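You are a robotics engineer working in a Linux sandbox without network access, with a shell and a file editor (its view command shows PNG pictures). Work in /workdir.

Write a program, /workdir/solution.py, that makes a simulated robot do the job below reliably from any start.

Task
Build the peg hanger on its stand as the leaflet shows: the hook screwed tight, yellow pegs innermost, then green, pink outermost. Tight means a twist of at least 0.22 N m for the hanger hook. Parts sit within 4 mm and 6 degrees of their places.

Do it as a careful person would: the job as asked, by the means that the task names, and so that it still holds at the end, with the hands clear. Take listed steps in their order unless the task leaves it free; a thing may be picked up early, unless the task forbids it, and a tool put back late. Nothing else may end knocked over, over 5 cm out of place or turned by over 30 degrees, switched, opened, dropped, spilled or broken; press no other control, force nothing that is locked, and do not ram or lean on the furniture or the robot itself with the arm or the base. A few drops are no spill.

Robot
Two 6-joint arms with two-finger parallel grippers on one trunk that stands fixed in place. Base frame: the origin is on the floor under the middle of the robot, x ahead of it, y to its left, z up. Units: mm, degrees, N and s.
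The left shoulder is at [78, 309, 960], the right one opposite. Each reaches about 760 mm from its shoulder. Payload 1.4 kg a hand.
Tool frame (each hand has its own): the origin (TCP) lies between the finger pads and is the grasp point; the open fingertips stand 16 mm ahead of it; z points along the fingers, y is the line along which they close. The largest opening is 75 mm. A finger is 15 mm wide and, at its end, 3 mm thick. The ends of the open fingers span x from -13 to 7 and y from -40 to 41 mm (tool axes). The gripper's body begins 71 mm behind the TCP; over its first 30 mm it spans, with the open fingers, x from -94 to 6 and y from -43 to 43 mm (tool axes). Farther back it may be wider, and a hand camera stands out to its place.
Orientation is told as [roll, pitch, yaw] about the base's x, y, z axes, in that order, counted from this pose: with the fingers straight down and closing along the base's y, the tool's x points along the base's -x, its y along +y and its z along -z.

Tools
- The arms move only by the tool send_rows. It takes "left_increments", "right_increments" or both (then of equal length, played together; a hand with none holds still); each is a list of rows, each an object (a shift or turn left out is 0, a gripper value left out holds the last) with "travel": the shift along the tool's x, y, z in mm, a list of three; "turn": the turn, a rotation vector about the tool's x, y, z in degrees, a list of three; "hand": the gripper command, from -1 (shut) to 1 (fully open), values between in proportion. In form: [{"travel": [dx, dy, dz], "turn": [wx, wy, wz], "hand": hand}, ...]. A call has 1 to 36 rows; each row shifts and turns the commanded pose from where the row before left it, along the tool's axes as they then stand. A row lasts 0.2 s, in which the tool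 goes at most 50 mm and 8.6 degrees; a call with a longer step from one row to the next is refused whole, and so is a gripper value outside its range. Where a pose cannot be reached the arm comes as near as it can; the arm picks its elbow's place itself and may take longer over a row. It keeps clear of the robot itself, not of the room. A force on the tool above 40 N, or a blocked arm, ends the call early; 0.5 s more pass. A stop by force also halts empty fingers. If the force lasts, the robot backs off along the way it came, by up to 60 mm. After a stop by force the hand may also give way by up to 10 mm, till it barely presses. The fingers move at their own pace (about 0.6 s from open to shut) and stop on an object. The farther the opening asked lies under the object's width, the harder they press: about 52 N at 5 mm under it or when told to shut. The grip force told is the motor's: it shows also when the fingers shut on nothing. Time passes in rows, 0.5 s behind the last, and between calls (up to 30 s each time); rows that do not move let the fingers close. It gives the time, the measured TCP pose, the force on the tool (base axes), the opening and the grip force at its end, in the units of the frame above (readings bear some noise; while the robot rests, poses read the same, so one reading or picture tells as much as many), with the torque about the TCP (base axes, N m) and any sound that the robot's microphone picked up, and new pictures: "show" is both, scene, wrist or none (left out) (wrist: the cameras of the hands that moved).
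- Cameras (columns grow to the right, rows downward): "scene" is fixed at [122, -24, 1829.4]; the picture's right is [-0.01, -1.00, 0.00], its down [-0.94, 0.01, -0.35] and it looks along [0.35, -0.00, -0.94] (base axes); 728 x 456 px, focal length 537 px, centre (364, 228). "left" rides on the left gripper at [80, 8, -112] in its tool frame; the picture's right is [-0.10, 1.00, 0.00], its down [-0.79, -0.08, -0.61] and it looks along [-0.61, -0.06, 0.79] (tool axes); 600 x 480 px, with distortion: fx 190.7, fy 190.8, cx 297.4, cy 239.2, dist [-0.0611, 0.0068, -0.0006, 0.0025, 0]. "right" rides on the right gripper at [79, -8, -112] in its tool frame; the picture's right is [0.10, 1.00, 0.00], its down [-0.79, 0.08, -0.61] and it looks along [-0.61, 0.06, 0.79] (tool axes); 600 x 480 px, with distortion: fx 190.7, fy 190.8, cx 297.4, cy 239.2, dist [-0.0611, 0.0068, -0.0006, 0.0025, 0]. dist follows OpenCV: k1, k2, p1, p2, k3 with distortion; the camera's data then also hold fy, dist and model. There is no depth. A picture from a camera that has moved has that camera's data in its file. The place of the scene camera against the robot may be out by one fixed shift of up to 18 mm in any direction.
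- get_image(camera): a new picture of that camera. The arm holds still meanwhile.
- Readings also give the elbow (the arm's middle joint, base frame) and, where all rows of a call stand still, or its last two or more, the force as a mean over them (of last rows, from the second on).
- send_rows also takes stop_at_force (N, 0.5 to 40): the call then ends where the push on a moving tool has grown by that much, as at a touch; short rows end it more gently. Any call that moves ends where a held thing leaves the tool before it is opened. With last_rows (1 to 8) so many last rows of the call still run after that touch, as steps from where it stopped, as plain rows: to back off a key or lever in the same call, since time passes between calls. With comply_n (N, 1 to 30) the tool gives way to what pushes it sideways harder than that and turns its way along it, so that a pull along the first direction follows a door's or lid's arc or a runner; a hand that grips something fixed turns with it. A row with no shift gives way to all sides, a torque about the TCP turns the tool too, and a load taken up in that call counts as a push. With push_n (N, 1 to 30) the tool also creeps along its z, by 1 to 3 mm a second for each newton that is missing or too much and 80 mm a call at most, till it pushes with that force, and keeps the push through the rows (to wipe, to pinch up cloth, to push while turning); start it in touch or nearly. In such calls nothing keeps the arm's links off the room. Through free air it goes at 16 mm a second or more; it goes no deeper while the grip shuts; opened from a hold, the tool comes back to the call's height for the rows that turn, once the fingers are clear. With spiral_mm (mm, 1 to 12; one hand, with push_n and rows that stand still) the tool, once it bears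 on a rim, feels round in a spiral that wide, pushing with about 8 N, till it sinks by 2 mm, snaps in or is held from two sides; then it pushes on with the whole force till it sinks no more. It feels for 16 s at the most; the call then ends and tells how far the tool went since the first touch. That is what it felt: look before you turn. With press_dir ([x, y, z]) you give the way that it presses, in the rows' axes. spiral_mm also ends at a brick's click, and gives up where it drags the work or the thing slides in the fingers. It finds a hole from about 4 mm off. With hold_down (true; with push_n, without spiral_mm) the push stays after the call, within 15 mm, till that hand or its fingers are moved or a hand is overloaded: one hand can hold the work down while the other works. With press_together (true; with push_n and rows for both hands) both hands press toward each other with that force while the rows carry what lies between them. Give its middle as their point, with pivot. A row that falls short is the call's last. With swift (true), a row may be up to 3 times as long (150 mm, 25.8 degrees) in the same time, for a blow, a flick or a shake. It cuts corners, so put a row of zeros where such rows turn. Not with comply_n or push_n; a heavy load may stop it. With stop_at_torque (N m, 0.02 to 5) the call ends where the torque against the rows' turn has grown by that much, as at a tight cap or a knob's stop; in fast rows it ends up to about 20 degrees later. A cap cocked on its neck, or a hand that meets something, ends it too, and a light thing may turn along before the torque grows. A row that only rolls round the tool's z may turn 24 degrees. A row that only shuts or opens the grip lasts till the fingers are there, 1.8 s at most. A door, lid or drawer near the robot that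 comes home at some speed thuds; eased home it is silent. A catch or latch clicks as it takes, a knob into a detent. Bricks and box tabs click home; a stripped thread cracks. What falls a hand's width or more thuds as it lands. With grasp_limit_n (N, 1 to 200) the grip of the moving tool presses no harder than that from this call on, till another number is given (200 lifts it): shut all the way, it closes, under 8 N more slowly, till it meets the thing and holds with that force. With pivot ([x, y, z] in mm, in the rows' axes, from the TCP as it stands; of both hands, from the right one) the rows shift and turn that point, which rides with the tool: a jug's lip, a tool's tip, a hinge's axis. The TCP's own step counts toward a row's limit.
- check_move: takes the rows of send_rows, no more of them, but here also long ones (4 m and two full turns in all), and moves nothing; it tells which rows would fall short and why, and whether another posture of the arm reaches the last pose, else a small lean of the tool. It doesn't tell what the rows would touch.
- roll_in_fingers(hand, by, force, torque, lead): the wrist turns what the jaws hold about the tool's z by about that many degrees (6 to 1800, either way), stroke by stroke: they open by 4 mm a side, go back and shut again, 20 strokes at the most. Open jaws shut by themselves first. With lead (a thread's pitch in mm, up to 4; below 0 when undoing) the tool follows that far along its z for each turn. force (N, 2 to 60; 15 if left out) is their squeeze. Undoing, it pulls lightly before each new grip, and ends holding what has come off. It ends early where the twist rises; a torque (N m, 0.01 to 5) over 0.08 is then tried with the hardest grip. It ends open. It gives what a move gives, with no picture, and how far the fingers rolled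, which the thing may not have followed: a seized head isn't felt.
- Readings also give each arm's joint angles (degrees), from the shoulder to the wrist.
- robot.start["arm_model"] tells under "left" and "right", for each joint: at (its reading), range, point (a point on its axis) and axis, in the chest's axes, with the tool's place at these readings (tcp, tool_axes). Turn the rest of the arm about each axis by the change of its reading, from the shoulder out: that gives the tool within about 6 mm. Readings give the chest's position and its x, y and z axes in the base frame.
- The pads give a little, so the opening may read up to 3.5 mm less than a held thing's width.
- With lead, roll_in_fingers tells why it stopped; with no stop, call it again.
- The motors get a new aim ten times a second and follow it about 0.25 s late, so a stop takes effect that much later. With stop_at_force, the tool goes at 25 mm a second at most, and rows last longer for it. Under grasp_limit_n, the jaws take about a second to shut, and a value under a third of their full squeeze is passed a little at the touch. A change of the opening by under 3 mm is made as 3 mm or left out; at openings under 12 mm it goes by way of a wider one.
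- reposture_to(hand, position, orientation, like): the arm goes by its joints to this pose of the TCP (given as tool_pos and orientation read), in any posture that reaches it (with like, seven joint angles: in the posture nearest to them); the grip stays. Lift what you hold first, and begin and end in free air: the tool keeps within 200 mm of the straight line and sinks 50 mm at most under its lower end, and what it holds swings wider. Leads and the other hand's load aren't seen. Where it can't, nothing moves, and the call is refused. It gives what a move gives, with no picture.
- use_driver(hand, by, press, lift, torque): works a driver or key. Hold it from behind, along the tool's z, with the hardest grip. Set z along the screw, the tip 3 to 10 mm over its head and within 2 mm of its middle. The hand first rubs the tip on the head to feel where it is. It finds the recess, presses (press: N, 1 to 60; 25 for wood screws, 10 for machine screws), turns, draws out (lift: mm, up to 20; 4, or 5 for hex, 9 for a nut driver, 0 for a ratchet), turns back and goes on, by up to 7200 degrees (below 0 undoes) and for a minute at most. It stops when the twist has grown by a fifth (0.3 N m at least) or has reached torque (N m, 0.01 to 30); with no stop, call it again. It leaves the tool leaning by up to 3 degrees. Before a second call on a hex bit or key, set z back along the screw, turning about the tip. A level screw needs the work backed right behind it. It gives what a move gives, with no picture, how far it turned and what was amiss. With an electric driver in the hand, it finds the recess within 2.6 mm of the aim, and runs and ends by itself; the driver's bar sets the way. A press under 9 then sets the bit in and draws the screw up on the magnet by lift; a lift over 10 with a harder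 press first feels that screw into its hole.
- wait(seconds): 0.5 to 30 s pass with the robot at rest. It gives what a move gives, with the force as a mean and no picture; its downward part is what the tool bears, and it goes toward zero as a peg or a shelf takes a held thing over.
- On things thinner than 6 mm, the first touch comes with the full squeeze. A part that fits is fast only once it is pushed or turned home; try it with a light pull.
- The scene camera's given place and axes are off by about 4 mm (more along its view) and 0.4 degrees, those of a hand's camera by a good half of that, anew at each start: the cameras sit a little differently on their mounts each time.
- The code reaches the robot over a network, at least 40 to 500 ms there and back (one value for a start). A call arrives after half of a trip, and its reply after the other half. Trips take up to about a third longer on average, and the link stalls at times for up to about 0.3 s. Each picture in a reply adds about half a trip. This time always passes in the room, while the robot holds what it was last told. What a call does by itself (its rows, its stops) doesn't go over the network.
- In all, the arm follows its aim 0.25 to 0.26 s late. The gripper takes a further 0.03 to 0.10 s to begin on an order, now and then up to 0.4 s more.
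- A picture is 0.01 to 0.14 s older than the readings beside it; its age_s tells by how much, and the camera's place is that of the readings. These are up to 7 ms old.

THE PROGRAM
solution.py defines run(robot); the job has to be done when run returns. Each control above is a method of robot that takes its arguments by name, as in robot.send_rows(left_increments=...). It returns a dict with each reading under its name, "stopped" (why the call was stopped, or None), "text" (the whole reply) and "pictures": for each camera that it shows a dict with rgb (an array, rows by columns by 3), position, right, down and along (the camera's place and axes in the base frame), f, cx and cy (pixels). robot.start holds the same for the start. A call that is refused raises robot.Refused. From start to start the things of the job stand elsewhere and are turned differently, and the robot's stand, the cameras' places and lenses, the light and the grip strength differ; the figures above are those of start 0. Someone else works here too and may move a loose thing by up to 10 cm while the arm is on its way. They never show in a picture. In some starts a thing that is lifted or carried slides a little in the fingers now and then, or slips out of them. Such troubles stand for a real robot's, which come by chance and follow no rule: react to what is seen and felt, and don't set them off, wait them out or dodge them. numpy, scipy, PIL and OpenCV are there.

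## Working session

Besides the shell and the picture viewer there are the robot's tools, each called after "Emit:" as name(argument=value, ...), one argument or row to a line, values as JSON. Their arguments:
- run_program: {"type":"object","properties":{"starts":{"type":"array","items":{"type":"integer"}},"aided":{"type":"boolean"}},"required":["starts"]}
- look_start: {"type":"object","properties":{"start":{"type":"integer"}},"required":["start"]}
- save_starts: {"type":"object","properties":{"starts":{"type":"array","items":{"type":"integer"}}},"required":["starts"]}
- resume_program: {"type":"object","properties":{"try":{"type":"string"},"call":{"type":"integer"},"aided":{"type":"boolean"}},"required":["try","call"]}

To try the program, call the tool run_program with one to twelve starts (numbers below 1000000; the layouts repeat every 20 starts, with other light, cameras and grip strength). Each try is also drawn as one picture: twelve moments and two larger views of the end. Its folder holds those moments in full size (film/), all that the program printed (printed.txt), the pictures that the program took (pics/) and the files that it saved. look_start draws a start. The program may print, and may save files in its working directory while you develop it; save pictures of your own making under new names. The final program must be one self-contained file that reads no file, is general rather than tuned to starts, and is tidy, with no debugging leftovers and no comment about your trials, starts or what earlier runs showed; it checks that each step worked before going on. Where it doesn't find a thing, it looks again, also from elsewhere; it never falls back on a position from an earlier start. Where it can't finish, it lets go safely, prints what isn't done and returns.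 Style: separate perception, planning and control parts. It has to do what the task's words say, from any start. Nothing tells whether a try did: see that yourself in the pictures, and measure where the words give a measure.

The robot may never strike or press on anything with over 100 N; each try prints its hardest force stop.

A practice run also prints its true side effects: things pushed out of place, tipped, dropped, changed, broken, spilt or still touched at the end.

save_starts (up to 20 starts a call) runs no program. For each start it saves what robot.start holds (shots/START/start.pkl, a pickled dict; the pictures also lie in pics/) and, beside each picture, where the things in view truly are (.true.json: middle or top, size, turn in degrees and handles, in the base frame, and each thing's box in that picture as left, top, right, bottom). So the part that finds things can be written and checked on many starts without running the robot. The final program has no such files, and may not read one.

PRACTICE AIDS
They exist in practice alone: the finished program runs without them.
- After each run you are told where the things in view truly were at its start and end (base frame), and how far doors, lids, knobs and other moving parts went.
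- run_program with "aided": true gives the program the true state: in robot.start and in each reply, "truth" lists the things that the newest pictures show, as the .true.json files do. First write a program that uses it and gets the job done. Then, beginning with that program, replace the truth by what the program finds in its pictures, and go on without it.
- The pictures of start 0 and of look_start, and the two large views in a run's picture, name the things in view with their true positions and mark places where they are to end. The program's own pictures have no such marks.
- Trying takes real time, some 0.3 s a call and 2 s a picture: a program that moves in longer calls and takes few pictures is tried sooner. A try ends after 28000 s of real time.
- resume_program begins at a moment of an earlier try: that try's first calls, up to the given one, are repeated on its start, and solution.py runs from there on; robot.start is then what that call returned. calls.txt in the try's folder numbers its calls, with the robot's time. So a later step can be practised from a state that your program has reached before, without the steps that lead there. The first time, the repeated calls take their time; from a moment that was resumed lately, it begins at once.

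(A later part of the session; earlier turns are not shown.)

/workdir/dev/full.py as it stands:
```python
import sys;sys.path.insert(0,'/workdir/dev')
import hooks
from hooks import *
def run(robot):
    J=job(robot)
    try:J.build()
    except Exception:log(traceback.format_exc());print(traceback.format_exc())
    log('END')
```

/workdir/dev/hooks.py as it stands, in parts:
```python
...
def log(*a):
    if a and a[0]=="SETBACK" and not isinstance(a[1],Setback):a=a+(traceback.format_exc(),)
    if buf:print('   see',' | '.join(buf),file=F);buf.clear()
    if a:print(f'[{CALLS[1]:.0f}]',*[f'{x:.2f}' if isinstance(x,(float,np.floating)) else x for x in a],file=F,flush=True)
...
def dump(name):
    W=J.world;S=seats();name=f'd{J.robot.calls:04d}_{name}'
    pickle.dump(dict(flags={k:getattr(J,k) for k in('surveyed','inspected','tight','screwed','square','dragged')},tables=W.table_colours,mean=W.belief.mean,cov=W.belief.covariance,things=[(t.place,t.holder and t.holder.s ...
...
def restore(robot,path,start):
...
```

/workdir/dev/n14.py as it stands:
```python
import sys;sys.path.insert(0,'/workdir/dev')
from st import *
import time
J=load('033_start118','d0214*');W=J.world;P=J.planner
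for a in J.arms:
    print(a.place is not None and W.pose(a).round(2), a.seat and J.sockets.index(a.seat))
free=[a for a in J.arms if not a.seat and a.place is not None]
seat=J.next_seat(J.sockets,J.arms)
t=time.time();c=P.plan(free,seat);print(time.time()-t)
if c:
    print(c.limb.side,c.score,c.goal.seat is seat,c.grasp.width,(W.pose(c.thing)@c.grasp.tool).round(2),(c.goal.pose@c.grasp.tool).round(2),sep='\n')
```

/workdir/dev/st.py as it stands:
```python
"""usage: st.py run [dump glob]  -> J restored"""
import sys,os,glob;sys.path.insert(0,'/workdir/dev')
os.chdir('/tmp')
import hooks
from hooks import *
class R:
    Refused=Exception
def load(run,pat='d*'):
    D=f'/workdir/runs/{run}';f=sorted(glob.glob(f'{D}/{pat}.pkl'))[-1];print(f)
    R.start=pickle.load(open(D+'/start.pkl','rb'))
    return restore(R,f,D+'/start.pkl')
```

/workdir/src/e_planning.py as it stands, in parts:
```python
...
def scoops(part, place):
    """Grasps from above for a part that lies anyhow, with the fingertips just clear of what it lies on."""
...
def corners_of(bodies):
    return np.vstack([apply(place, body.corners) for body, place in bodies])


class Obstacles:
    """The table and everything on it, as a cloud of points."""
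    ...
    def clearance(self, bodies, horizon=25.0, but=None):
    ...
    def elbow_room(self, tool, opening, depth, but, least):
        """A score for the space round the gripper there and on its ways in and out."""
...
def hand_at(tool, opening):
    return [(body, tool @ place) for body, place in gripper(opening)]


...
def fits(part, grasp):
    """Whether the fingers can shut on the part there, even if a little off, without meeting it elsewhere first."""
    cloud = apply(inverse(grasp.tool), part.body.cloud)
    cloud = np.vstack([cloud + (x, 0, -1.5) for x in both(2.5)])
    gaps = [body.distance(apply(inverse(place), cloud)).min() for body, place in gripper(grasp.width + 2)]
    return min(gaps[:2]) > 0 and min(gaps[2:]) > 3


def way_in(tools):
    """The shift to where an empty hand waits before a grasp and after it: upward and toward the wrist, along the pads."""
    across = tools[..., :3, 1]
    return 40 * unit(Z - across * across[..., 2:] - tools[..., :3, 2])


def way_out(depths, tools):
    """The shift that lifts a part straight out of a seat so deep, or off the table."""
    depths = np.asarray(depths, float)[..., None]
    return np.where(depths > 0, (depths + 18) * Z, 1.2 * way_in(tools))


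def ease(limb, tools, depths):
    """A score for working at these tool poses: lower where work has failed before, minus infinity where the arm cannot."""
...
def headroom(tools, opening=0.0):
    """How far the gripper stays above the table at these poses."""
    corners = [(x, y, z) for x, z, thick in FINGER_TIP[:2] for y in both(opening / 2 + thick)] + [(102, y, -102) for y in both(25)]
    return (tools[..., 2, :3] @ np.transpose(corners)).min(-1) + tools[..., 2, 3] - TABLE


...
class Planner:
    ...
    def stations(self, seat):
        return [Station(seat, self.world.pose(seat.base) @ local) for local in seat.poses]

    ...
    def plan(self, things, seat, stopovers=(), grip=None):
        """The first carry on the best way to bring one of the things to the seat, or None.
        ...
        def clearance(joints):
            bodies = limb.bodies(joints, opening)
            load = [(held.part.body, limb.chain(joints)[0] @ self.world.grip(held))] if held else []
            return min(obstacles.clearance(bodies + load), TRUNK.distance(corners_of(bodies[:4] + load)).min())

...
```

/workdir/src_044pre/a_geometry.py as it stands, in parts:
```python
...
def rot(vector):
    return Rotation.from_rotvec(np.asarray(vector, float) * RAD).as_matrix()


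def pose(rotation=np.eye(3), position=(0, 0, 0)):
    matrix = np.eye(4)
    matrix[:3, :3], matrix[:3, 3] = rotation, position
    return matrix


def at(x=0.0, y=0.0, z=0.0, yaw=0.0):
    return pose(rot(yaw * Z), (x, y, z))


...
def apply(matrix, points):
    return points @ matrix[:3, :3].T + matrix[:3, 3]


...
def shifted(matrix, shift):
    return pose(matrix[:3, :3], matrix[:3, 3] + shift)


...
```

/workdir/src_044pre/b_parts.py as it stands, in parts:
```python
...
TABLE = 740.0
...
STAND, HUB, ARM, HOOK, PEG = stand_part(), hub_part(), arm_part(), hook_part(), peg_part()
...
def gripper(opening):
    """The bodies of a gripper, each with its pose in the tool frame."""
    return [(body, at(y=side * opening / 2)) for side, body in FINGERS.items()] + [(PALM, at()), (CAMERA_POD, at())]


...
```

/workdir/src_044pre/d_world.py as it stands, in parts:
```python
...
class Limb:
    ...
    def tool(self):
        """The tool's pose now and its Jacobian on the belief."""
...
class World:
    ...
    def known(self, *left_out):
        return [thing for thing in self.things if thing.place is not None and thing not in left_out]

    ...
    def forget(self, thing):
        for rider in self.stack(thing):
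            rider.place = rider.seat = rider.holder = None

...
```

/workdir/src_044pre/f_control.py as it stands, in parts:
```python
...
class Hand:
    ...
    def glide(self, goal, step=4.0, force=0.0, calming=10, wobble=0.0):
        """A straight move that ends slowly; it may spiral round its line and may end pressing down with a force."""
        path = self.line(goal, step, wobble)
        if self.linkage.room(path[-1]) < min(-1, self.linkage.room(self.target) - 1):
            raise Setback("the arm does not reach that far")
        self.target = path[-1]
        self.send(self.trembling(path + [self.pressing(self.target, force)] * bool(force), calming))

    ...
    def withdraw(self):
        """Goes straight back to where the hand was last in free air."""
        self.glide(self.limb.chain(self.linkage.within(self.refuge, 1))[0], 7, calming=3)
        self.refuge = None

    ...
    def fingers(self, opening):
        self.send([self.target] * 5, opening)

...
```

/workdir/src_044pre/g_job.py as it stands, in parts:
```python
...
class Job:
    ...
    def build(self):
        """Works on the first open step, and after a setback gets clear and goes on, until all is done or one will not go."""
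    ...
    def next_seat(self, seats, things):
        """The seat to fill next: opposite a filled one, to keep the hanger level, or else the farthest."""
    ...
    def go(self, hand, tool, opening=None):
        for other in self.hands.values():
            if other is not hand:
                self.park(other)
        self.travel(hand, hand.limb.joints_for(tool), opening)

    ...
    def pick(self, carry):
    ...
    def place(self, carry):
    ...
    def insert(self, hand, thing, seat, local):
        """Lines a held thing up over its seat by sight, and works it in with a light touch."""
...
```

```bash
cd /workdir; cat >> dev/n14.py <<'E'
th=free[0];place=W.pose(th);O=Obstacles(W)
G=list(scoops(ARM,place));print(len(G))
goal=P.stations(seat)[0].pose
for g in G:
    t0,t1=place@g.tool,goal@g.tool
    out=[]
    for L in W.limbs.values():
        out.append((ease(L,t0[None],0)[0].round(1),ease(L,t1[None],seat.depth)[0].round(1)))
    print(g.width,g.tool[:3,3].round(),t0[:3,2].round(2),t1[:3,2].round(2),t1[2,1].round(2),out,fits(ARM,g),round(O.elbow_room(t0,g.opening,0,th,1.2),1),round(O.elbow_room(t1,g.opening,seat.depth,None,1.2),1))
E
python3 dev/n14.py | tail -40
```

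```text
9.6 [-44. -11.  -4.] [-0.12 -0.46 -0.88] [ 0.85 -0.53  0.  ] 1.0 [(np.float32(-inf), np.float32(-1.3)), (np.float32(-inf), np.float32(-inf))] False -inf -inf
9.6 [-42. -11.  -3.] [ 0.05 -0.57 -0.82] [ 0.94 -0.34 -0.  ] 1.0 [(np.float32(-inf), np.float32(-1.1)), (np.float32(-inf), np.float32(-inf))] False -inf -inf
9.6 [-40. -10.  -3.] [ 0.22 -0.65 -0.73] [ 0.99 -0.14 -0.01] 1.0 [(np.float32(-inf), np.float32(-0.8)), (np.float32(-inf), np.float32(-inf))] False -inf -0.2
9.6 [-39.  -9.  -3.] [ 0.38 -0.7  -0.6 ] [ 1.    0.07 -0.01] 1.0 [(np.float32(-inf), np.float32(-0.6)), (np.float32(-inf), np.float32(-inf))] False -inf 0.0
9.6 [ 7. -8. -3.] [ 0.38 -0.7  -0.6 ] [ 1.    0.07 -0.01] -1.0 [(np.float32(0.3), np.float32(-1.0)), (np.float32(-inf), np.float32(-inf))] False -inf 0.0
9.6 [ 6. -9. -3.] [ 0.22 -0.65 -0.73] [ 0.99 -0.14 -0.01] -1.0 [(np.float32(0.6), np.float32(-1.3)), (np.float32(-inf), np.float32(-inf))] False -inf 0.0
9.6 [  5. -10.  -4.] [ 0.05 -0.57 -0.82] [ 0.94 -0.34 -0.  ] -1.0 [(np.float32(0.8), np.float32(-inf)), (np.float32(-inf), np.float32(-1.2))] False -inf 0.0
9.6 [  3. -10.  -4.] [-0.12 -0.46 -0.88] [ 0.85 -0.53  0.  ] -1.0 [(np.float32(0.8), np.float32(-inf)), (np.float32(-inf), np.float32(-inf))] True -inf -inf
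9.6 [ 1. -9. -4.] [-0.28 -0.34 -0.9 ] [ 0.72 -0.69  0.  ] -1.0 [(np.float32(-inf), np.float32(-1.4)), (np.float32(-inf), np.float32(-inf))] True -inf -inf
9.6 [ -1. -10.  -4.] [-0.44 -0.2  -0.88] [ 0.56 -0.83  0.01] -1.0 [(np.float32(-inf), np.float32(-1.2)), (np.float32(-inf), np.float32(-inf))] True -inf -inf
9.6 [ -3. -10.  -4.] [-0.57 -0.05 -0.82] [ 0.38 -0.93  0.01] -1.0 [(np.float32(-inf), np.float32(-1.0)), (np.float32(-inf), np.float32(-inf))] False -inf -inf
9.6 [ -4. -10.  -4.] [-0.68  0.11 -0.73] [ 0.17 -0.98  0.01] -1.0 [(np.float32(-inf), np.float32(-0.8)), (np.float32(-inf), np.float32(-inf))] False -inf -inf
9.6 [-6. -9. -4.] [-0.76  0.25 -0.6 ] [-0.03 -1.    0.02] -1.0 [(np.float32(-inf), np.float32(-0.8)), (np.float32(-inf), np.float32(-inf))] False -inf -inf
9.6 [-7. -8. -3.] [-0.76  0.25 -0.6 ] [-0.03 -1.    0.02] 1.0 [(np.float32(-inf), np.float32(-1.2)), (np.float32(-inf), np.float32(-inf))] False -inf -inf
9.6 [-6. -9. -3.] [-0.68  0.11 -0.73] [ 0.17 -0.98  0.01] 1.0 [(np.float32(-inf), np.float32(-1.3)), (np.float32(-inf), np.float32(-inf))] False -inf -inf
9.6 [ -4. -10.  -4.] [-0.57 -0.05 -0.82] [ 0.38 -0.93  0.01] 1.0 [(np.float32(-inf), np.float32(-inf)), (np.float32(-inf), np.float32(-inf))] False -inf -inf
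9.6 [ -3. -10.  -4.] [-0.44 -0.2  -0.88] [ 0.56 -0.83  0.01] 1.0 [(np.float32(-inf), np.float32(-inf)), (np.float32(-inf), np.float32(-inf))] True -inf -inf
9.6 [-1. -9. -4.] [-0.28 -0.34 -0.9 ] [ 0.72 -0.69  0.  ] 1.0 [(np.float32(-inf), np.float32(-inf)), (np.float32(-inf), np.float32(-inf))] True -inf -inf
9.6 [  1. -10.  -4.] [-0.12 -0.46 -0.88] [ 0.85 -0.53  0.  ] 1.0 [(np.float32(-inf), np.float32(-1.3)), (np.float32(-inf), np.float32(-inf))] True -inf -inf
9.6 [  3. -10.  -4.] [ 0.05 -0.57 -0.82] [ 0.94 -0.34 -0.  ] 1.0 [(np.float32(-inf), np.float32(-1.0)), (np.float32(-inf), np.float32(-inf))] False -inf 0.0
9.6 [  5. -10.  -4.] [ 0.22 -0.65 -0.73] [ 0.99 -0.14 -0.01] 1.0 [(np.float32(-inf), np.float32(-0.8)), (np.float32(-inf), np.float32(-inf))] False -1.6 0.0
9.6 [ 6. -9. -4.] [ 0.38 -0.7  -0.6 ] [ 1.    0.07 -0.01] 1.0 [(np.float32(-inf), np.float32(-0.6)), (np.float32(-inf), np.float32(-inf))] False -inf 0.0
9.6 [47. -7. -4.] [ 0.38 -0.7  -0.6 ] [ 1.    0.07 -0.01] -1.0 [(np.float32(0.3), np.float32(-0.9)), (np.float32(-inf), np.float32(-inf))] False -inf 0.0
9.6 [46. -9. -4.] [ 0.22 -0.65 -0.73] [ 0.99 -0.14 -0.01] -1.0 [(np.float32(0.6), np.float32(-1.2)), (np.float32(-inf), np.float32(-inf))] False -inf 0.0
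9.6 [45. -9. -4.] [ 0.05 -0.57 -0.82] [ 0.94 -0.34 -0.  ] -1.0 [(np.float32(0.8), np.float32(-inf)), (np.float32(-inf), np.float32(-inf))] False -inf 0.0
9.6 [43. -9. -4.] [-0.12 -0.46 -0.88] [ 0.85 -0.53  0.  ] -1.0 [(np.float32(0.8), np.float32(-inf)), (np.float32(-inf), np.float32(-inf))] True -inf 0.0
9.6 [41. -9. -5.] [-0.28 -0.34 -0.9 ] [ 0.72 -0.69  0.  ] -1.0 [(np.float32(0.6), np.float32(-inf)), (np.float32(-inf), np.float32(-inf))] True -inf 0.0
9.6 [ 39. -10.  -4.] [-0.44 -0.2  -0.88] [ 0.56 -0.83  0.01] -1.0 [(np.float32(-inf), np.float32(-1.3)), (np.float32(-inf), np.float32(-inf))] True -inf -inf
9.6 [ 37. -10.  -4.] [-0.57 -0.05 -0.82] [ 0.38 -0.93  0.01] -1.0 [(np.float32(-inf), np.float32(-1.1)), (np.float32(-inf), np.float32(-inf))] True -inf -inf
9.6 [ 36. -10.  -4.] [-0.68  0.11 -0.73] [ 0.17 -0.98  0.01] -1.0 [(np.float32(-inf), np.float32(-0.9)), (np.float32(-inf), np.float32(-inf))] False -inf -inf
9.6 [34. -8. -4.] [-0.76  0.25 -0.6 ] [-0.03 -1.    0.02] -1.0 [(np.float32(-inf), np.float32(-0.6)), (np.float32(-inf), np.float32(-inf))] False -inf -inf
9.6 [33. -8. -4.] [-0.76  0.25 -0.6 ] [-0.03 -1.    0.02] 1.0 [(np.float32(-inf), np.float32(-1.3)), (np.float32(-inf), np.float32(-inf))] False -inf -inf
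9.6 [34. -9. -4.] [-0.68  0.11 -0.73] [ 0.17 -0.98  0.01] 1.0 [(np.float32(-inf), np.float32(-inf)), (np.float32(-inf), np.float32(-inf))] False -inf -inf
9.6 [ 36. -10.  -4.] [-0.57 -0.05 -0.82] [ 0.38 -0.93  0.01] 1.0 [(np.float32(-inf), np.float32(-inf)), (np.float32(-inf), np.float32(-inf))] False -inf -inf
9.6 [ 37. -10.  -4.] [-0.44 -0.2  -0.88] [ 0.56 -0.83  0.01] 1.0 [(np.float32(-inf), np.float32(-inf)), (np.float32(-inf), np.float32(-inf))] True -inf -inf
9.6 [39. -9. -5.] [-0.28 -0.34 -0.9 ] [ 0.72 -0.69  0.  ] 1.0 [(np.float32(-inf), np.float32(-1.4)), (np.float32(-inf), np.float32(-inf))] True -inf -0.2
9.6 [ 41. -10.  -4.] [-0.12 -0.46 -0.88] [ 0.85 -0.53  0.  ] 1.0 [(np.float32(-inf), np.float32(-1.2)), (np.float32(-inf), np.float32(-inf))] True -inf 0.0
9.6 [ 43. -10.  -4.] [ 0.05 -0.57 -0.82] [ 0.94 -0.34 -0.  ] 1.0 [(np.float32(-inf), np.float32(-1.0)), (np.float32(-inf), np.float32(-inf))] True -0.4 0.0
9.6 [45. -9. -4.] [ 0.22 -0.65 -0.73] [ 0.99 -0.14 -0.01] 1.0 [(np.float32(-inf), np.float32(-0.7)), (np.float32(-inf), np.float32(-inf))] False -1.6 0.0
9.6 [46. -8. -4.] [ 0.38 -0.7  -0.6 ] [ 1.    0.07 -0.01] 1.0 [(np.float32(-inf), np.float32(-0.7)), (np.float32(-inf), np.float32(-inf))] False -inf 0.0
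```

```bash
cd /workdir; cat > dev/n15.py <<'E'
import sys;sys.path.insert(0,'/workdir/dev')
from st import *
J=load('033_start118','d0214*');W=J.world;P=J.planner
th=J.arms[2];place=W.pose(th);O=Obstacles(W)
for t in W.known():print(t,W.pose(t)[:3,3].round()) if t.part is not PEG else None
print([ (r[2,:3].round(2),r[2,3].round(1)) for r in ARM.rests])
G=list(scoops(ARM,place))
for g in G:
    t0=place@g.tool
    e=[ease(L,t0[None],0)[0].round(1) for L in W.limbs.values()]
    if not np.isfinite(e).any():continue
    shifts=[0*Z,0.6*way_in(t0)]+[s*way_out(0,t0) for s in (0.5,1)]
    B=[hand_at(shifted(t0,s),g.opening) for s in shifts]
    print(g.width,g.tool[:3,3].round(),t0[:3,2].round(2),e,fits(ARM,g),[round(O.clearance(h[:2],5,th),1) for h in B],[round(O.clearance(h[2:],15,th),1) for h in B],headroom(t0,g.opening).round(1))
E
python3 dev/n15.py | tail -60
```

```text
/workdir/runs/033_start118/d0214_put_the_arms_into_the_hub_10.pkl
white leaflet [699. -69. 745.]
wood rack [ 509. -301.  740.]
wood stand [533.  -0. 740.]
white hub [533.  -1. 825.]
white hook [753. 325. 740.]
wood rails [461. 263. 740.]
blue arm [471.  62. 861.]
blue arm [596.  62. 860.]
blue arm [393. -15. 758.]
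blue arm [597. -63. 860.]
[(array([-0.14,  0.  ,  0.99]), np.float64(19.8)), (array([-0., -1.,  0.]), np.float64(14.9)), (array([0., 1., 0.]), np.float64(14.9)), (array([-0.  , -0.91,  0.42]), np.float64(17.5)), (array([0.  , 0.91, 0.42]), np.float64(17.5)), (array([-0.,  0., -1.]), np.float64(0.0))]
9.6 [-38.  -8.  -3.] [ 0.38 -0.7  -0.6 ] [np.float32(0.3), np.float32(-inf)] False [np.float64(4.0), np.float64(4.5), np.float64(4.5), np.float64(4.6)] [np.float64(-8.0), np.float64(-6.6), np.float64(-6.6), np.float64(-5.0)] 4.0
9.6 [-39. -10.  -3.] [ 0.22 -0.65 -0.73] [np.float32(0.6), np.float32(-inf)] False [np.float64(2.1), np.float64(3.6), np.float64(3.6), np.float64(-1.4)] [np.float64(-6.5), np.float64(-8.7), np.float64(-8.7), np.float64(-5.1)] 4.0
9.6 [-40. -10.  -3.] [ 0.05 -0.57 -0.82] [np.float32(0.8), np.float32(-inf)] False [np.float64(2.2), np.float64(-3.2), np.float64(-3.2), np.float64(0.1)] [np.float64(-16.6), np.float64(-8.9), np.float64(-8.9), np.float64(-6.8)] 4.0
9.6 [-42. -11.  -4.] [-0.12 -0.46 -0.88] [np.float32(-0.1), np.float32(-inf)] False [np.float64(4.0), np.float64(-2.5), np.float64(-2.5), np.float64(-8.1)] [np.float64(-15.6), np.float64(-13.5), np.float64(-13.5), np.float64(-10.9)] 4.0
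9.6 [ 7. -8. -3.] [ 0.38 -0.7  -0.6 ] [np.float32(0.3), np.float32(-inf)] False [np.float64(4.0), 5, 5, np.float64(4.8)] [np.float64(-4.6), np.float64(-3.2), np.float64(-3.2), np.float64(-1.7)] 4.0
9.6 [ 6. -9. -3.] [ 0.22 -0.65 -0.73] [np.float32(0.6), np.float32(-inf)] False [np.float64(4.0), 5, 5, np.float64(2.4)] [np.float64(-2.7), np.float64(-5.3), np.float64(-5.3), np.float64(-1.7)] 4.0
9.6 [  5. -10.  -4.] [ 0.05 -0.57 -0.82] [np.float32(0.8), np.float32(-inf)] False [np.float64(4.0), 5, 5, np.float64(4.0)] [np.float64(-5.0), np.float64(-9.2), np.float64(-9.2), np.float64(-4.5)] 4.0
9.6 [  3. -10.  -4.] [-0.12 -0.46 -0.88] [np.float32(0.8), np.float32(-inf)] True [np.float64(4.0), np.float64(1.8), np.float64(1.8), np.float64(2.1)] [np.float64(-4.2), np.float64(-9.5), np.float64(-9.5), np.float64(-5.9)] 4.0
9.6 [47. -7. -4.] [ 0.38 -0.7  -0.6 ] [np.float32(0.3), np.float32(-inf)] False [np.float64(4.0), 5, 5, 5] [np.float64(-1.9), np.float64(-0.9), np.float64(-0.9), np.float64(10.0)] 4.0
9.6 [46. -9. -4.] [ 0.22 -0.65 -0.73] [np.float32(0.6), np.float32(-inf)] False [np.float64(4.0), 5, 5, np.float64(4.8)] [np.float64(-0.7), np.float64(-2.0), np.float64(-2.0), np.float64(2.2)] 4.0
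9.6 [45. -9. -4.] [ 0.05 -0.57 -0.82] [np.float32(0.8), np.float32(-inf)] False [np.float64(4.0), 5, 5, np.float64(4.2)] [np.float64(-4.0), np.float64(-5.8), np.float64(-5.8), np.float64(-2.2)] 4.0
9.6 [43. -9. -4.] [-0.12 -0.46 -0.88] [np.float32(0.8), np.float32(-inf)] True [np.float64(4.0), 5, 5, np.float64(3.6)] [np.float64(-2.5), np.float64(-7.3), np.float64(-7.3), np.float64(-2.7)] 4.0
9.6 [41. -9. -5.] [-0.28 -0.34 -0.9 ] [np.float32(0.6), np.float32(-inf)] True [np.float64(4.2), 5, 5, 5] [np.float64(5.9), np.float64(-6.0), np.float64(-6.0), np.float64(-9.9)] 4.2
```

```bash
cd /workdir; ls runs/043_start142 | grep '^d0' | head -12; ls runs/043_start141 | grep '^d0' | head -8; ls dev; cat dev/vw.py; cat dev/lib.py
```

```text
d0000_find_the_parts_1.pkl
d0023_put_the_hub_on_the_stand_1.pkl
d0060_put_the_arms_into_the_hub_1.pkl
d0081_put_the_arms_into_the_hub_2.pkl
d0106_put_the_arms_into_the_hub_3.pkl
d0123_put_the_arms_into_the_hub_4.pkl
d0149_put_the_arms_into_the_hub_5.pkl
d0167_put_the_arms_into_the_hub_6.pkl
d0177_put_the_arms_into_the_hub_7.pkl
d0207_check_the_arms_1.pkl
d0217_put_the_hook_on_the_hub_1.pkl
d0255_screw_the_hook_tight_1.pkl
d0000_find_the_parts_1.pkl
d0023_put_the_hub_on_the_stand_1.pkl
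d0048_put_the_arms_into_the_hub_1.pkl
d0075_put_the_arms_into_the_hub_2.pkl
d0096_put_the_arms_into_the_hub_3.pkl
d0115_put_the_arms_into_the_hub_4.pkl
d0141_put_the_arms_into_the_hub_5.pkl
d0160_put_the_arms_into_the_hub_6.pkl
__pycache__
ba.py
ba0.pkl
ba1.pkl
ba2.pkl
ba3.pkl
build.py
chk.py
col.py
ed.py
ends.py
fq.py
full.py
h1.py
h2.py
h3.py
h4.py
h5.py
h6.py
h7.py
h8.py
h9.py
held.pkl
hooks.py
j1.py
j2.py
k1.py
k2.py
k3.py
k4.py
k5.py
k6.py
k7.py
kin.py
lib.py
m1.py
m10.py
m11.py
m12.py
m2.py
m3.py
m4.py
m5.py
m6.py
m7.py
m8.py
m9.py
models.py
mont.py
n1.py
n10.py
n11.py
n12.py
n13.py
n14.py
n15.py
n2.py
n3.py
n4.py
n5.py
n6.py
n7.py
n8.py
n9.py
obs_026_start47.pkl
obs_027_start63.pkl
obs_028_start58.pkl
obs_028_start67.pkl
obs_028_start68.pkl
obs_028_start73.pkl
p1.py
p2.py
q1.py
q2.pkl
q2.py
q3.py
reach.py
rob.py
s1.py
s2.py
s20_arms.pkl
s20_c4.pkl
s20_n7.pkl
s20_start.pkl
s20_tight.pkl
s20_turned.pkl
sb.sh
st.py
t1.py
t10.py
t11.py
t12.py
t13.py
t14.py
t15.py
t16.py
t2.py
t3.py
t4.py
t5.py
t6.py
t7.py
t8.py
t9.py
vis.py
vw.py
yaws.py
zoom.py
"""usage: vw.py cols scale crop dir n n n...  (n: overlay, nr: raw), crop in 1x upright pixels"""
import sys;sys.path.insert(0,'/workdir/dev')
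from lib import *
cols,sc=int(sys.argv[1]),float(sys.argv[2]);c=[int(x) for x in sys.argv[3].split(',')];ims=[];D=sys.argv[4]
for n in sys.argv[5:]:
    if '.' in n:im=cv2.imread(f'{D}/{n}')[...,::-1];im=cv2.resize(im,None,fx=sc,fy=sc,interpolation=cv2.INTER_CUBIC)
    else:
        v,d=loadview(f"{D}/v{int(n.rstrip('r')):03d}.pkl");im=cv2.resize(d['rgb'],None,fx=sc,fy=sc,interpolation=cv2.INTER_CUBIC)
        for i,(name,col,M,h,u) in enumerate(d['things']):
            if u and n[-1]!='r':
                for p in v.project(apply(M,Matcher(v,PARTS[name],col,screens_of(d,i)).features(M).points)):cv2.circle(im,tuple(np.round(((p+.5)*sc-.5)*16).astype(int)),10,(255,0,0),-1,cv2.LINE_AA,4)
        if v.camera!='scene':im=im[::-1,::-1]
    im=np.ascontiguousarray(im[int(c[1]*sc):int(c[3]*sc),int(c[0]*sc):int(c[2]*sc)]);cv2.putText(im,n,(3,14),0,.5,(255,0,0),1);ims.append(im)
tile(ims,cols,'/workdir/v/a.png')
"""loads the source pieces into one namespace"""
import glob,sys,pickle,time
for _f in sorted(glob.glob('/workdir/src/[a-z]_*.py')):
    exec(compile(open(_f).read(),_f,'exec'),globals())
np.set_printoptions(suppress=True,linewidth=200,precision=2)
def overlay(view,items,sc=2,crop=None,screens=()):
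    im=cv2.resize(view.image.astype(np.uint8),None,fx=sc,fy=sc,interpolation=cv2.INTER_CUBIC)
    for it in items:
        part,M=it[:2];col=it[2] if len(it)>2 else (255,0,0)
        pts=Matcher(view,part,'blue',[s for s in screens if not(s[0] is part.body and np.allclose(s[1],M,atol=12))]).features(M).points
        for p in view.project(apply(M,pts)):cv2.circle(im,tuple(np.round(((p+.5)*sc-.5)*16).astype(int)),11,col,-1,cv2.LINE_AA,4)
    if view.camera!='scene':im=im[::-1,::-1]
    if crop:im=im[crop[1]*sc:crop[3]*sc,crop[0]*sc:crop[2]*sc]
    return np.ascontiguousarray(im)
def tile(ims,cols,out):
    from PIL import Image
    h=max(i.shape[0] for i in ims);w=max(i.shape[1] for i in ims);W=np.zeros((h*((len(ims)+cols-1)//cols),w*cols,3),np.uint8)
    for i,m in enumerate(ims):W[i//cols*h:i//cols*h+m.shape[0],i%cols*w:i%cols*w+m.shape[1]]=m
    Image.fromarray(W).save(out)
def yawof(M):return np.degrees(np.arctan2(M[1,0],M[0,0]))
PARTS={p.name:p for p in(STAND,HUB,ARM,HOOK,PEG,RACK,RAILS,LEAFLET)}
def loadview(f,usual=None):
    d=pickle.load(open(f,'rb'));P=d['pose']
    if 'jpg' in d:d['rgb']=cv2.imdecode(d['jpg'],1)
    v=View(d['camera'],dict(rgb=d['rgb'],f=d['focal'][0],fy=d['focal'][1],cx=d['middle'][0]+.5,cy=d['middle'][1]+.5,dist=d['dist'],right=P[:3,0],down=P[:3,1],along=P[:3,2],position=P[:3,3]),usual)
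    return v,d
def screens_of(d,skip):
    s=[(PARTS[n].body,M,-.15) for i,(n,c,M,h,u) in enumerate(d['things']) if i!=skip]
    for k,(t,o) in d['tools'].items():s+=[(b,m,1.5 if k==d['camera'] else 6) for b,m in hand_at(t,o)[:3 if k==d['camera'] else 4]]
    return s
def matcher_of(v,d,i):
    name,col=d['things'][i][:2]
    return Matcher(v,PARTS[name],col,screens_of(d,i),[(PARTS[n].body,M,2) for k,(n,c,M,h,u) in enumerate(d['things']) if k!=i and c==col])
```

```bash
cd /workdir; cat > solution.py <<'E'
import sys;sys.path.insert(0,'/workdir/dev')
import hooks
from hooks import *
def run(robot):
    D='/workdir/runs/043_start141/'
    J=restore(robot,D+'d0096_put_the_arms_into_the_hub_3.pkl',D+'start.pkl');W=J.world;P=J.planner
    pickle.dump(pickle.load(open(D+'start.pkl','rb')),open('start.pkl','wb'))
    try:
        free=[a for a in J.arms if not a.seat]
        c=J.plan(free,J.next_seat(J.sockets,J.arms),());J.pick(c)
        hand,thing=J.hands[c.limb.side],c.thing;limb=c.limb
        O,grip,opts=Obstacles(W),W.grip(thing),[]
        corners=corners_of(gripper(limb.opening)+[(ARM.body,grip)])
        for x,y,yaw,tilt,roll in itertools.product(range(400,640,40),range(-400,401,40),range(-90,91,30),(0,30),(-50,50)):
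            tool=at(x,y,0,yaw)@pose(rot((180-tilt)*Y))@pose(rot(roll*grip[:3,0]))
            if abs((tool@grip)[2,0])>.3:continue
            tool[2,3]=TABLE+4-apply(tool,corners)[:,2].min()
            gap=O.tree.query(apply(tool,corners[::9]),distance_upper_bound=110)[0].min()
            opts.append((ease(limb,tool[None],0)[0]+min(gap,110)/20,tool))
        s,tool=max(opts,key=lambda o:o[0]);log('drop',s,tool,tool@grip)
        J.go(hand,shifted(tool,way_in(tool)));hand.refuge=hand.target;hand.glide(tool);W.forget(thing);hand.fingers(75);hand.withdraw()
        J.steps=lambda s=J.steps:list(s())[:4]
        J.build()
    except Exception:log(traceback.format_exc());print(traceback.format_exc())
    log('END')
E
```

```text
(no output)
```

Emit:
resume_program(
  try="043_start141",
  call=96,
)

```text
start 141: the program ran to its end; ended at 1941 s after 482 calls; force stops 0; side effects: none; picture: runs/045_start141/film.png
truly, at the start (base frame, mm): hanger hub middle [725.0, 240.0, 765.0], turned -89.0 degrees; hanger arm middle [396.0, 242.0, 761.0], turned -86.0 degrees; hanger arm middle [446.0, 246.0, 761.0], turned -86.0 degrees; hanger arm middle [496.0, 250.0, 761.0], turned -86.0 degrees; hanger arm middle [545.0, 254.0, 761.0], turned -86.0 degrees; hanging peg middle [510.0, -369.0, 797.0], turned -90.0 degrees; hanging peg middle [460.0, -231.0, 797.0], turned -90.0 degrees; hanging peg middle [460.0, -369.0, 797.0], turned -90.0 degrees; hanging peg middle [560.0, -369.0, 797.0], turned -90.0 degrees; hanging peg middle [460.0, -323.0, 797.0], turned -90.0 degrees; hanging peg middle [510.0, -277.0, 797.0], turned -90.0 degrees; hanging peg middle [560.0, -231.0, 797.0], turned -90.0 degrees; hanging peg middle [510.0, -231.0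, 797.0], turned -90.0 degrees; hanging peg middle [560.0, -277.0, 797.0], turned -90.0 degrees; hanging peg middle [560.0, -323.0, 797.0], turned -90.0 degrees; hanging peg middle [460.0, -277.0, 797.0], turned -90.0 degrees
truly, at the end (base frame, mm): hanger hub middle [535.0, 0.0, 851.0], turned -135.0 degrees; hanger arm middle [428.0, -55.0, 751.0], turned -62.0 degrees; hanger arm middle [473.0, 62.0, 846.0], turned 135.0 degrees; hanger arm middle [597.0, 62.0, 846.0], turned 45.0 degrees; hanger arm middle [598.0, -62.0, 846.0], turned -45.0 degrees; hanging peg middle [510.0, -369.0, 797.0], turned -90.0 degrees; hanging peg middle [460.0, -231.0, 797.0], turned -90.0 degrees; hanging peg middle [460.0, -369.0, 797.0], turned -90.0 degrees; hanging peg middle [560.0, -369.0, 797.0], turned -90.0 degrees; hanging peg middle [460.0, -323.0, 797.0], turned -90.0 degrees; hanging peg middle [510.0, -277.0, 797.0], turned -90.0 degrees; hanging peg middle [560.0, -231.0, 797.0], turned -90.0 degrees; hanging peg middle [510.0, -231.0, 797.0], turned -90.0 degrees; hanging peg middle [560.0, -277.0, 797.0], turned -90.0 degrees; hanging peg middle [560.0, -323.0, 797.0], turned -90.0 degrees; hanging peg middle [460.0, -277.0, 797.0], turned -90.0 degrees
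Cannot put the arms into the hub: no way to bring the blue arm to its place.
Not done: put the arms into the hub
Not done: check the arms
```

```bash
cd /workdir; grep -vE "miss|   see" runs/045_start141/log.txt | head -70 | cut -c1-200
```

```text
[0] PLAN blue arm left -5.12 29.80 [392.54 244.5  777.14] [ 440.   -120.    759.77] False [ 0.36 -0.1  -0.93]
[246] pick [  0.94 -10.57 -38.16  -0.19  -0.3   -0.2 ] [-0.07  0.02  0.03  0.05 -0.02  0.01]
[250] pick [ 0.23 -2.49 -4.52 -0.27 -0.09 -0.35] [-0.11  0.03  0.06  0.1   0.02  0.02]
[254] pick [-0.59 -1.23  0.25 -0.23 -0.1  -0.39] [-0.07  0.01  0.07  0.13  0.04  0.02]
[256] shut 28.80 29.80
[260] drop 3.54 [[ -0.1    0.55   0.83 400.  ]
 [  0.94   0.33  -0.11 -40.  ]
 [ -0.33   0.77  -0.55 769.44]
 [  0.     0.     0.     1.  ]] [[  0.49   0.56  -0.67 415.01]
 [ -0.87   0.32  -0.38 -62.68]
 [  0.     0.77   0.64 767.38]
 [  0.     0.     0.     1.  ]]
[282] DUMP d0015_put_the_arms_into_the_hub_1 call 15 real 98 cpu 5
[282] FIND ['blue arm']
[295] FOUND blue arm [407.23 -60.53 753.76] [ 0.05  1.   -0.08] -63.38 
[295] PLAN blue arm left -5.33 29.80 [492.15 251.89 776.45] [ 360.   -120.    759.77] False [-0.   -0.31 -0.95]
[305] pick [ -0.41   3.38 -38.76  -0.13  -0.03  -0.21] [ 0.1  -0.07  0.04  0.02 -0.02  0.  ]
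[309] pick [ 1.12  1.34 -5.    0.08 -0.2   0.18] [ 0.15 -0.08  0.06  0.02 -0.07  0.  ]
[313] pick [ 1.01  0.15 -1.04 -0.06 -0.21 -0.06] [ 0.17 -0.11  0.08  0.02 -0.1   0.  ]
[315] shut 28.80 29.80
[319] grip [-0.05 -0.34  1.18 -0.93  0.13  0.06]
[344] PLACED blue arm [ 3.36  0.06  0.28 -0.67 -0.27  0.66]
[344] DUMP d0035_put_the_arms_into_the_hub_2 call 35 real 127 cpu 12
[344] PLAN blue arm right -1.39 19.70 [ 363.36 -119.94  760.05] [593.97  63.93 862.77] True [ 0.46  0.45 -0.76]
[365] pick [  0.91  11.6  -37.01   0.45   0.47  -0.17] [-0.53  0.24  0.72  0.45  0.56 -0.21]
[369] pick [ 1.16 -0.38 -4.28  0.23 -0.07  0.13] [-0.47  0.81  0.4   0.68  0.76 -0.28]
[373] pick [ 0.62 -0.49 -0.74  0.12 -0.02 -0.03] [-0.45  0.91  0.35  0.71  0.89 -0.36]
[375] shut 19.20 19.70
[379] grip [ 0.25 -0.26  0.84 -0.09  0.2   0.54]
[394] hover [-0.5  -0.43 25.96] [-0.16  0.44  0.19]
[398] sink 0 [-1.19  0.33 11.56] [-0.05  0.8  -0.25] [-0.03  0.55 -0.39 -0.28  0.05  0.29]
[402] sink 0 [-0.78 -0.08  1.1 ] [0.04 0.14 0.56] [ 0.76  0.41 -1.02 -0.62  0.29 -0.07]
[410] PLACED blue arm [ 1.23  1.12 -1.72 -1.7   2.55  0.03]
[410] JUDGE blue arm [-0.76 -0.83  1.88] 1.95 True
[410] DUMP d0060_put_the_arms_into_the_hub_3 call 60 real 158 cpu 15
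[426] FOUND blue arm [408.6  -59.88 753.53] [ 0.06  0.99 -0.08] -63.26 
[471] SETBACK no way to bring the blue arm to its place
[471] DUMP d0076_put_the_arms_into_the_hub_4 call 76 real 188 cpu 29
[481] FOUND blue arm [414.07 -57.73 757.51] [-0.    0.92  0.39] -62.29 
[524] SETBACK no way to bring the blue arm to its place
[524] DUMP d0091_put_the_arms_into_the_hub_5 call 91 real 212 cpu 37
[534] FOUND blue arm [414.22 -57.4  757.39] [0.03 0.92 0.39] -62.42 
[578] SETBACK no way to bring the blue arm to its place
[578] DUMP d0106_put_the_arms_into_the_hub_6 call 106 real 233 cpu 45
[588] FOUND blue arm [414.32 -57.34 757.43] [0.03 0.92 0.39] -62.41 
[632] SETBACK no way to bring the blue arm to its place
[632] DUMP d0121_put_the_arms_into_the_hub_7 call 121 real 253 cpu 53
[642] FOUND blue arm [414.38 -57.36 757.64] [0.02 0.92 0.39] -62.41 
[686] SETBACK no way to bring the blue arm to its place
[686] DUMP d0136_put_the_arms_into_the_hub_8 call 136 real 276 cpu 62
[696] FOUND blue arm [409.77 -59.27 752.36] [ 0.05  1.   -0.08] -63.25 
[740] SETBACK no way to bring the blue arm to its place
[740] DUMP d0151_put_the_arms_into_the_hub_9 call 151 real 302 cpu 71
[751] FOUND blue arm [414.57 -57.28 757.34] [0.03 0.92 0.39] -62.48 
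[794] SETBACK no way to bring the blue arm to its place
[794] DUMP d0166_put_the_arms_into_the_hub_10 call 166 real 326 cpu 79
[804] FOUND blue arm [414.66 -57.4  758.12] [-0.01  0.92  0.39] -62.28 
[848] SETBACK no way to bring the blue arm to its place
[848] DUMP d0181_put_the_arms_into_the_hub_11 call 181 real 350 cpu 87
[859] FOUND blue arm [414.74 -57.18 757.72] [0.02 0.92 0.39] -62.44 
[902] SETBACK no way to bring the blue arm to its place
[902] DUMP d0196_put_the_arms_into_the_hub_12 call 196 real 374 cpu 95
[912] FOUND blue arm [414.81 -57.16 757.5 ] [0.03 0.92 0.39] -62.47 
[956] SETBACK no way to bring the blue arm to its place
[956] DUMP d0211_put_the_arms_into_the_hub_13 call 211 real 397 cpu 103
[966] FOUND blue arm [414.85 -57.15 757.42] [0.03 0.92 0.39] -62.50 
[1009] SETBACK no way to bring the blue arm to its place
[1009] DUMP d0226_put_the_arms_into_the_hub_14 call 226 real 417 cpu 111
[1019] FOUND blue arm [414.77 -56.98 758.17] [0.02 0.92 0.39] -62.46 
[1063] SETBACK no way to bring the blue arm to its place
```

View /workdir/runs/045_start141/film.png

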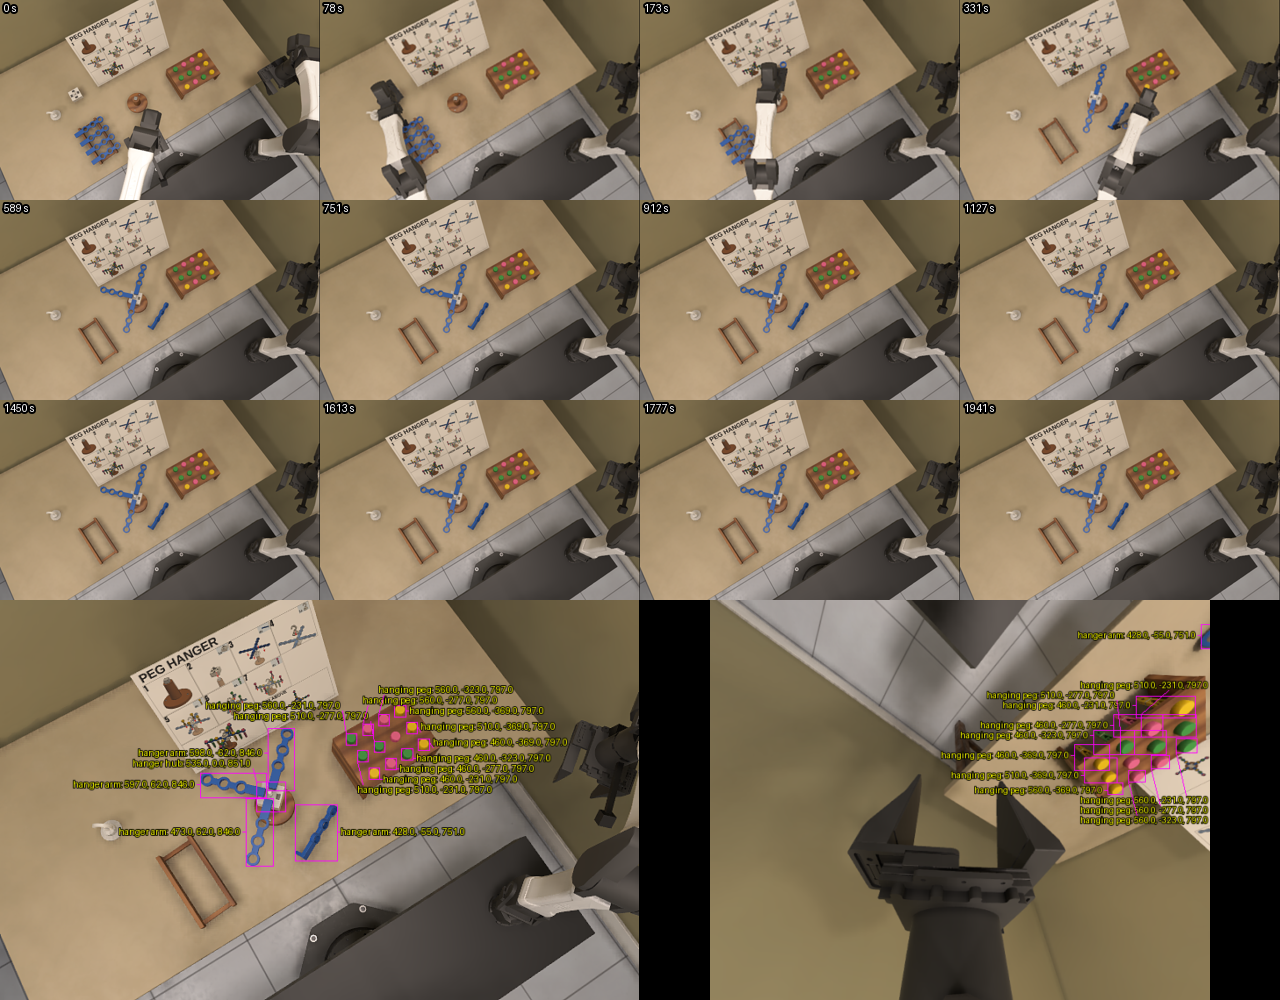

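```bash
cd /workdir; cat > dev/n15.py <<'E'
import sys;sys.path.insert(0,'/workdir/dev')
from st import *
J=load('045_start141','d0106*');W=J.world;P=J.planner
th=next(a for a in J.arms if not a.seat);place=W.pose(th);O=Obstacles(W)
seat=J.next_seat(J.sockets,J.arms);goal=P.stations(seat)[0].pose;print(place,goal)
G=list(scoops(ARM,place))
for g in G:
    t0=place@g.tool;t1=goal@g.tool
    e=[float(ease(L,t0[None],0)[0].round(1)) for L in W.limbs.values()]
    e1=[float(ease(L,t1[None],seat.depth)[0].round(1)) for L in W.limbs.values()]
    if not np.isfinite(e).any():continue
    shifts=[0*Z,0.6*way_in(t0)]+[s*way_out(0,t0) for s in (0.5,1)]
    B=[hand_at(shifted(t0,s),g.opening) for s in shifts]
    print(g.width,g.tool[:3,3].round(),t0[:3,2].round(2),e,e1,fits(ARM,g),np.array([round(O.clearance(h[:2],5,th),1) for h in B]),np.array([round(O.clearance(h[2:],15,th),1) for h in B]),headroom(t0,g.opening).round(1),O.elbow_room(t1,g.opening,seat.depth,None,1.2))
E
python3 dev/n15.py | tail -60
```

```text
/workdir/runs/045_start141/d0106_put_the_arms_into_the_hub_6.pkl
[[  0.47   0.4   -0.79 414.28]
 [ -0.89   0.2   -0.42 -57.68]
 [ -0.     0.89   0.45 759.04]
 [  0.     0.     0.     1.  ]] [[ -0.71   0.71   0.01 472.05]
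 [ -0.71  -0.71   0.   -58.96]
 [  0.01  -0.01   1.   863.13]
 [  0.     0.     0.     1.  ]]
9.6 [-52.   8.  -3.] [ 0.08 -0.8  -0.6 ] [0.30000001192092896, -inf] [-inf, -inf] False [5.  5.  5.  0.5] [ -8.1 -10.5 -10.5 -15. ] 5.0 -inf
9.6 [-51.   9.  -3.] [-0.04 -0.69 -0.72] [0.6000000238418579, -inf] [-inf, -inf] False [5.  5.  5.  2.4] [ -0.2  -7.5  -7.5 -13.4] 5.0 -inf
9.6 [-50.  10.  -3.] [-0.17 -0.55 -0.82] [0.800000011920929, -inf] [-inf, -inf] False [5 5 5 5] [ 2.7 -4.3 -4.3 -8.9] 5.0 -inf
9.6 [-48.  10.  -4.] [-0.29 -0.39 -0.88] [0.699999988079071, -inf] [-inf, -inf] True [5 5 5 5] [ 0.6 -0.4 -0.4 -4. ] 5.0 -inf
9.6 [-7.  8. -3.] [ 0.08 -0.8  -0.6 ] [0.30000001192092896, -inf] [-inf, -inf] False [5 5 5 5] [ 1.  -0.6 -0.6 -5.6] 5.0 -inf
9.6 [-6. 10. -3.] [-0.04 -0.69 -0.72] [0.6000000238418579, -inf] [-inf, -inf] False [5 5 5 5] [ 3.   2.6  2.6 -3.3] 5.0 -inf
9.6 [-5. 10. -3.] [-0.17 -0.55 -0.82] [0.800000011920929, -inf] [-inf, -inf] False [5 5 5 5] [ 6.2 -1.5 -1.5 -1.7] 5.0 -inf
9.6 [33.  8. -3.] [ 0.08 -0.8  -0.6 ] [0.30000001192092896, -inf] [-inf, -inf] False [5 5 5 5] [7.1 3.1 3.1 2.4] 5.0 -inf
9.6 [34. 10. -3.] [-0.04 -0.69 -0.72] [0.6000000238418579, -inf] [-inf, -inf] False [5 5 5 5] [11.2  3.1  3.1  3.1] 5.0 -inf
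```

```bash
cd /workdir; cp src_044pre/*.py src/; diff -rq src src_044pre; cp -r src src_046; cp dev/full.py solution.py
```

```text
(no output)
```

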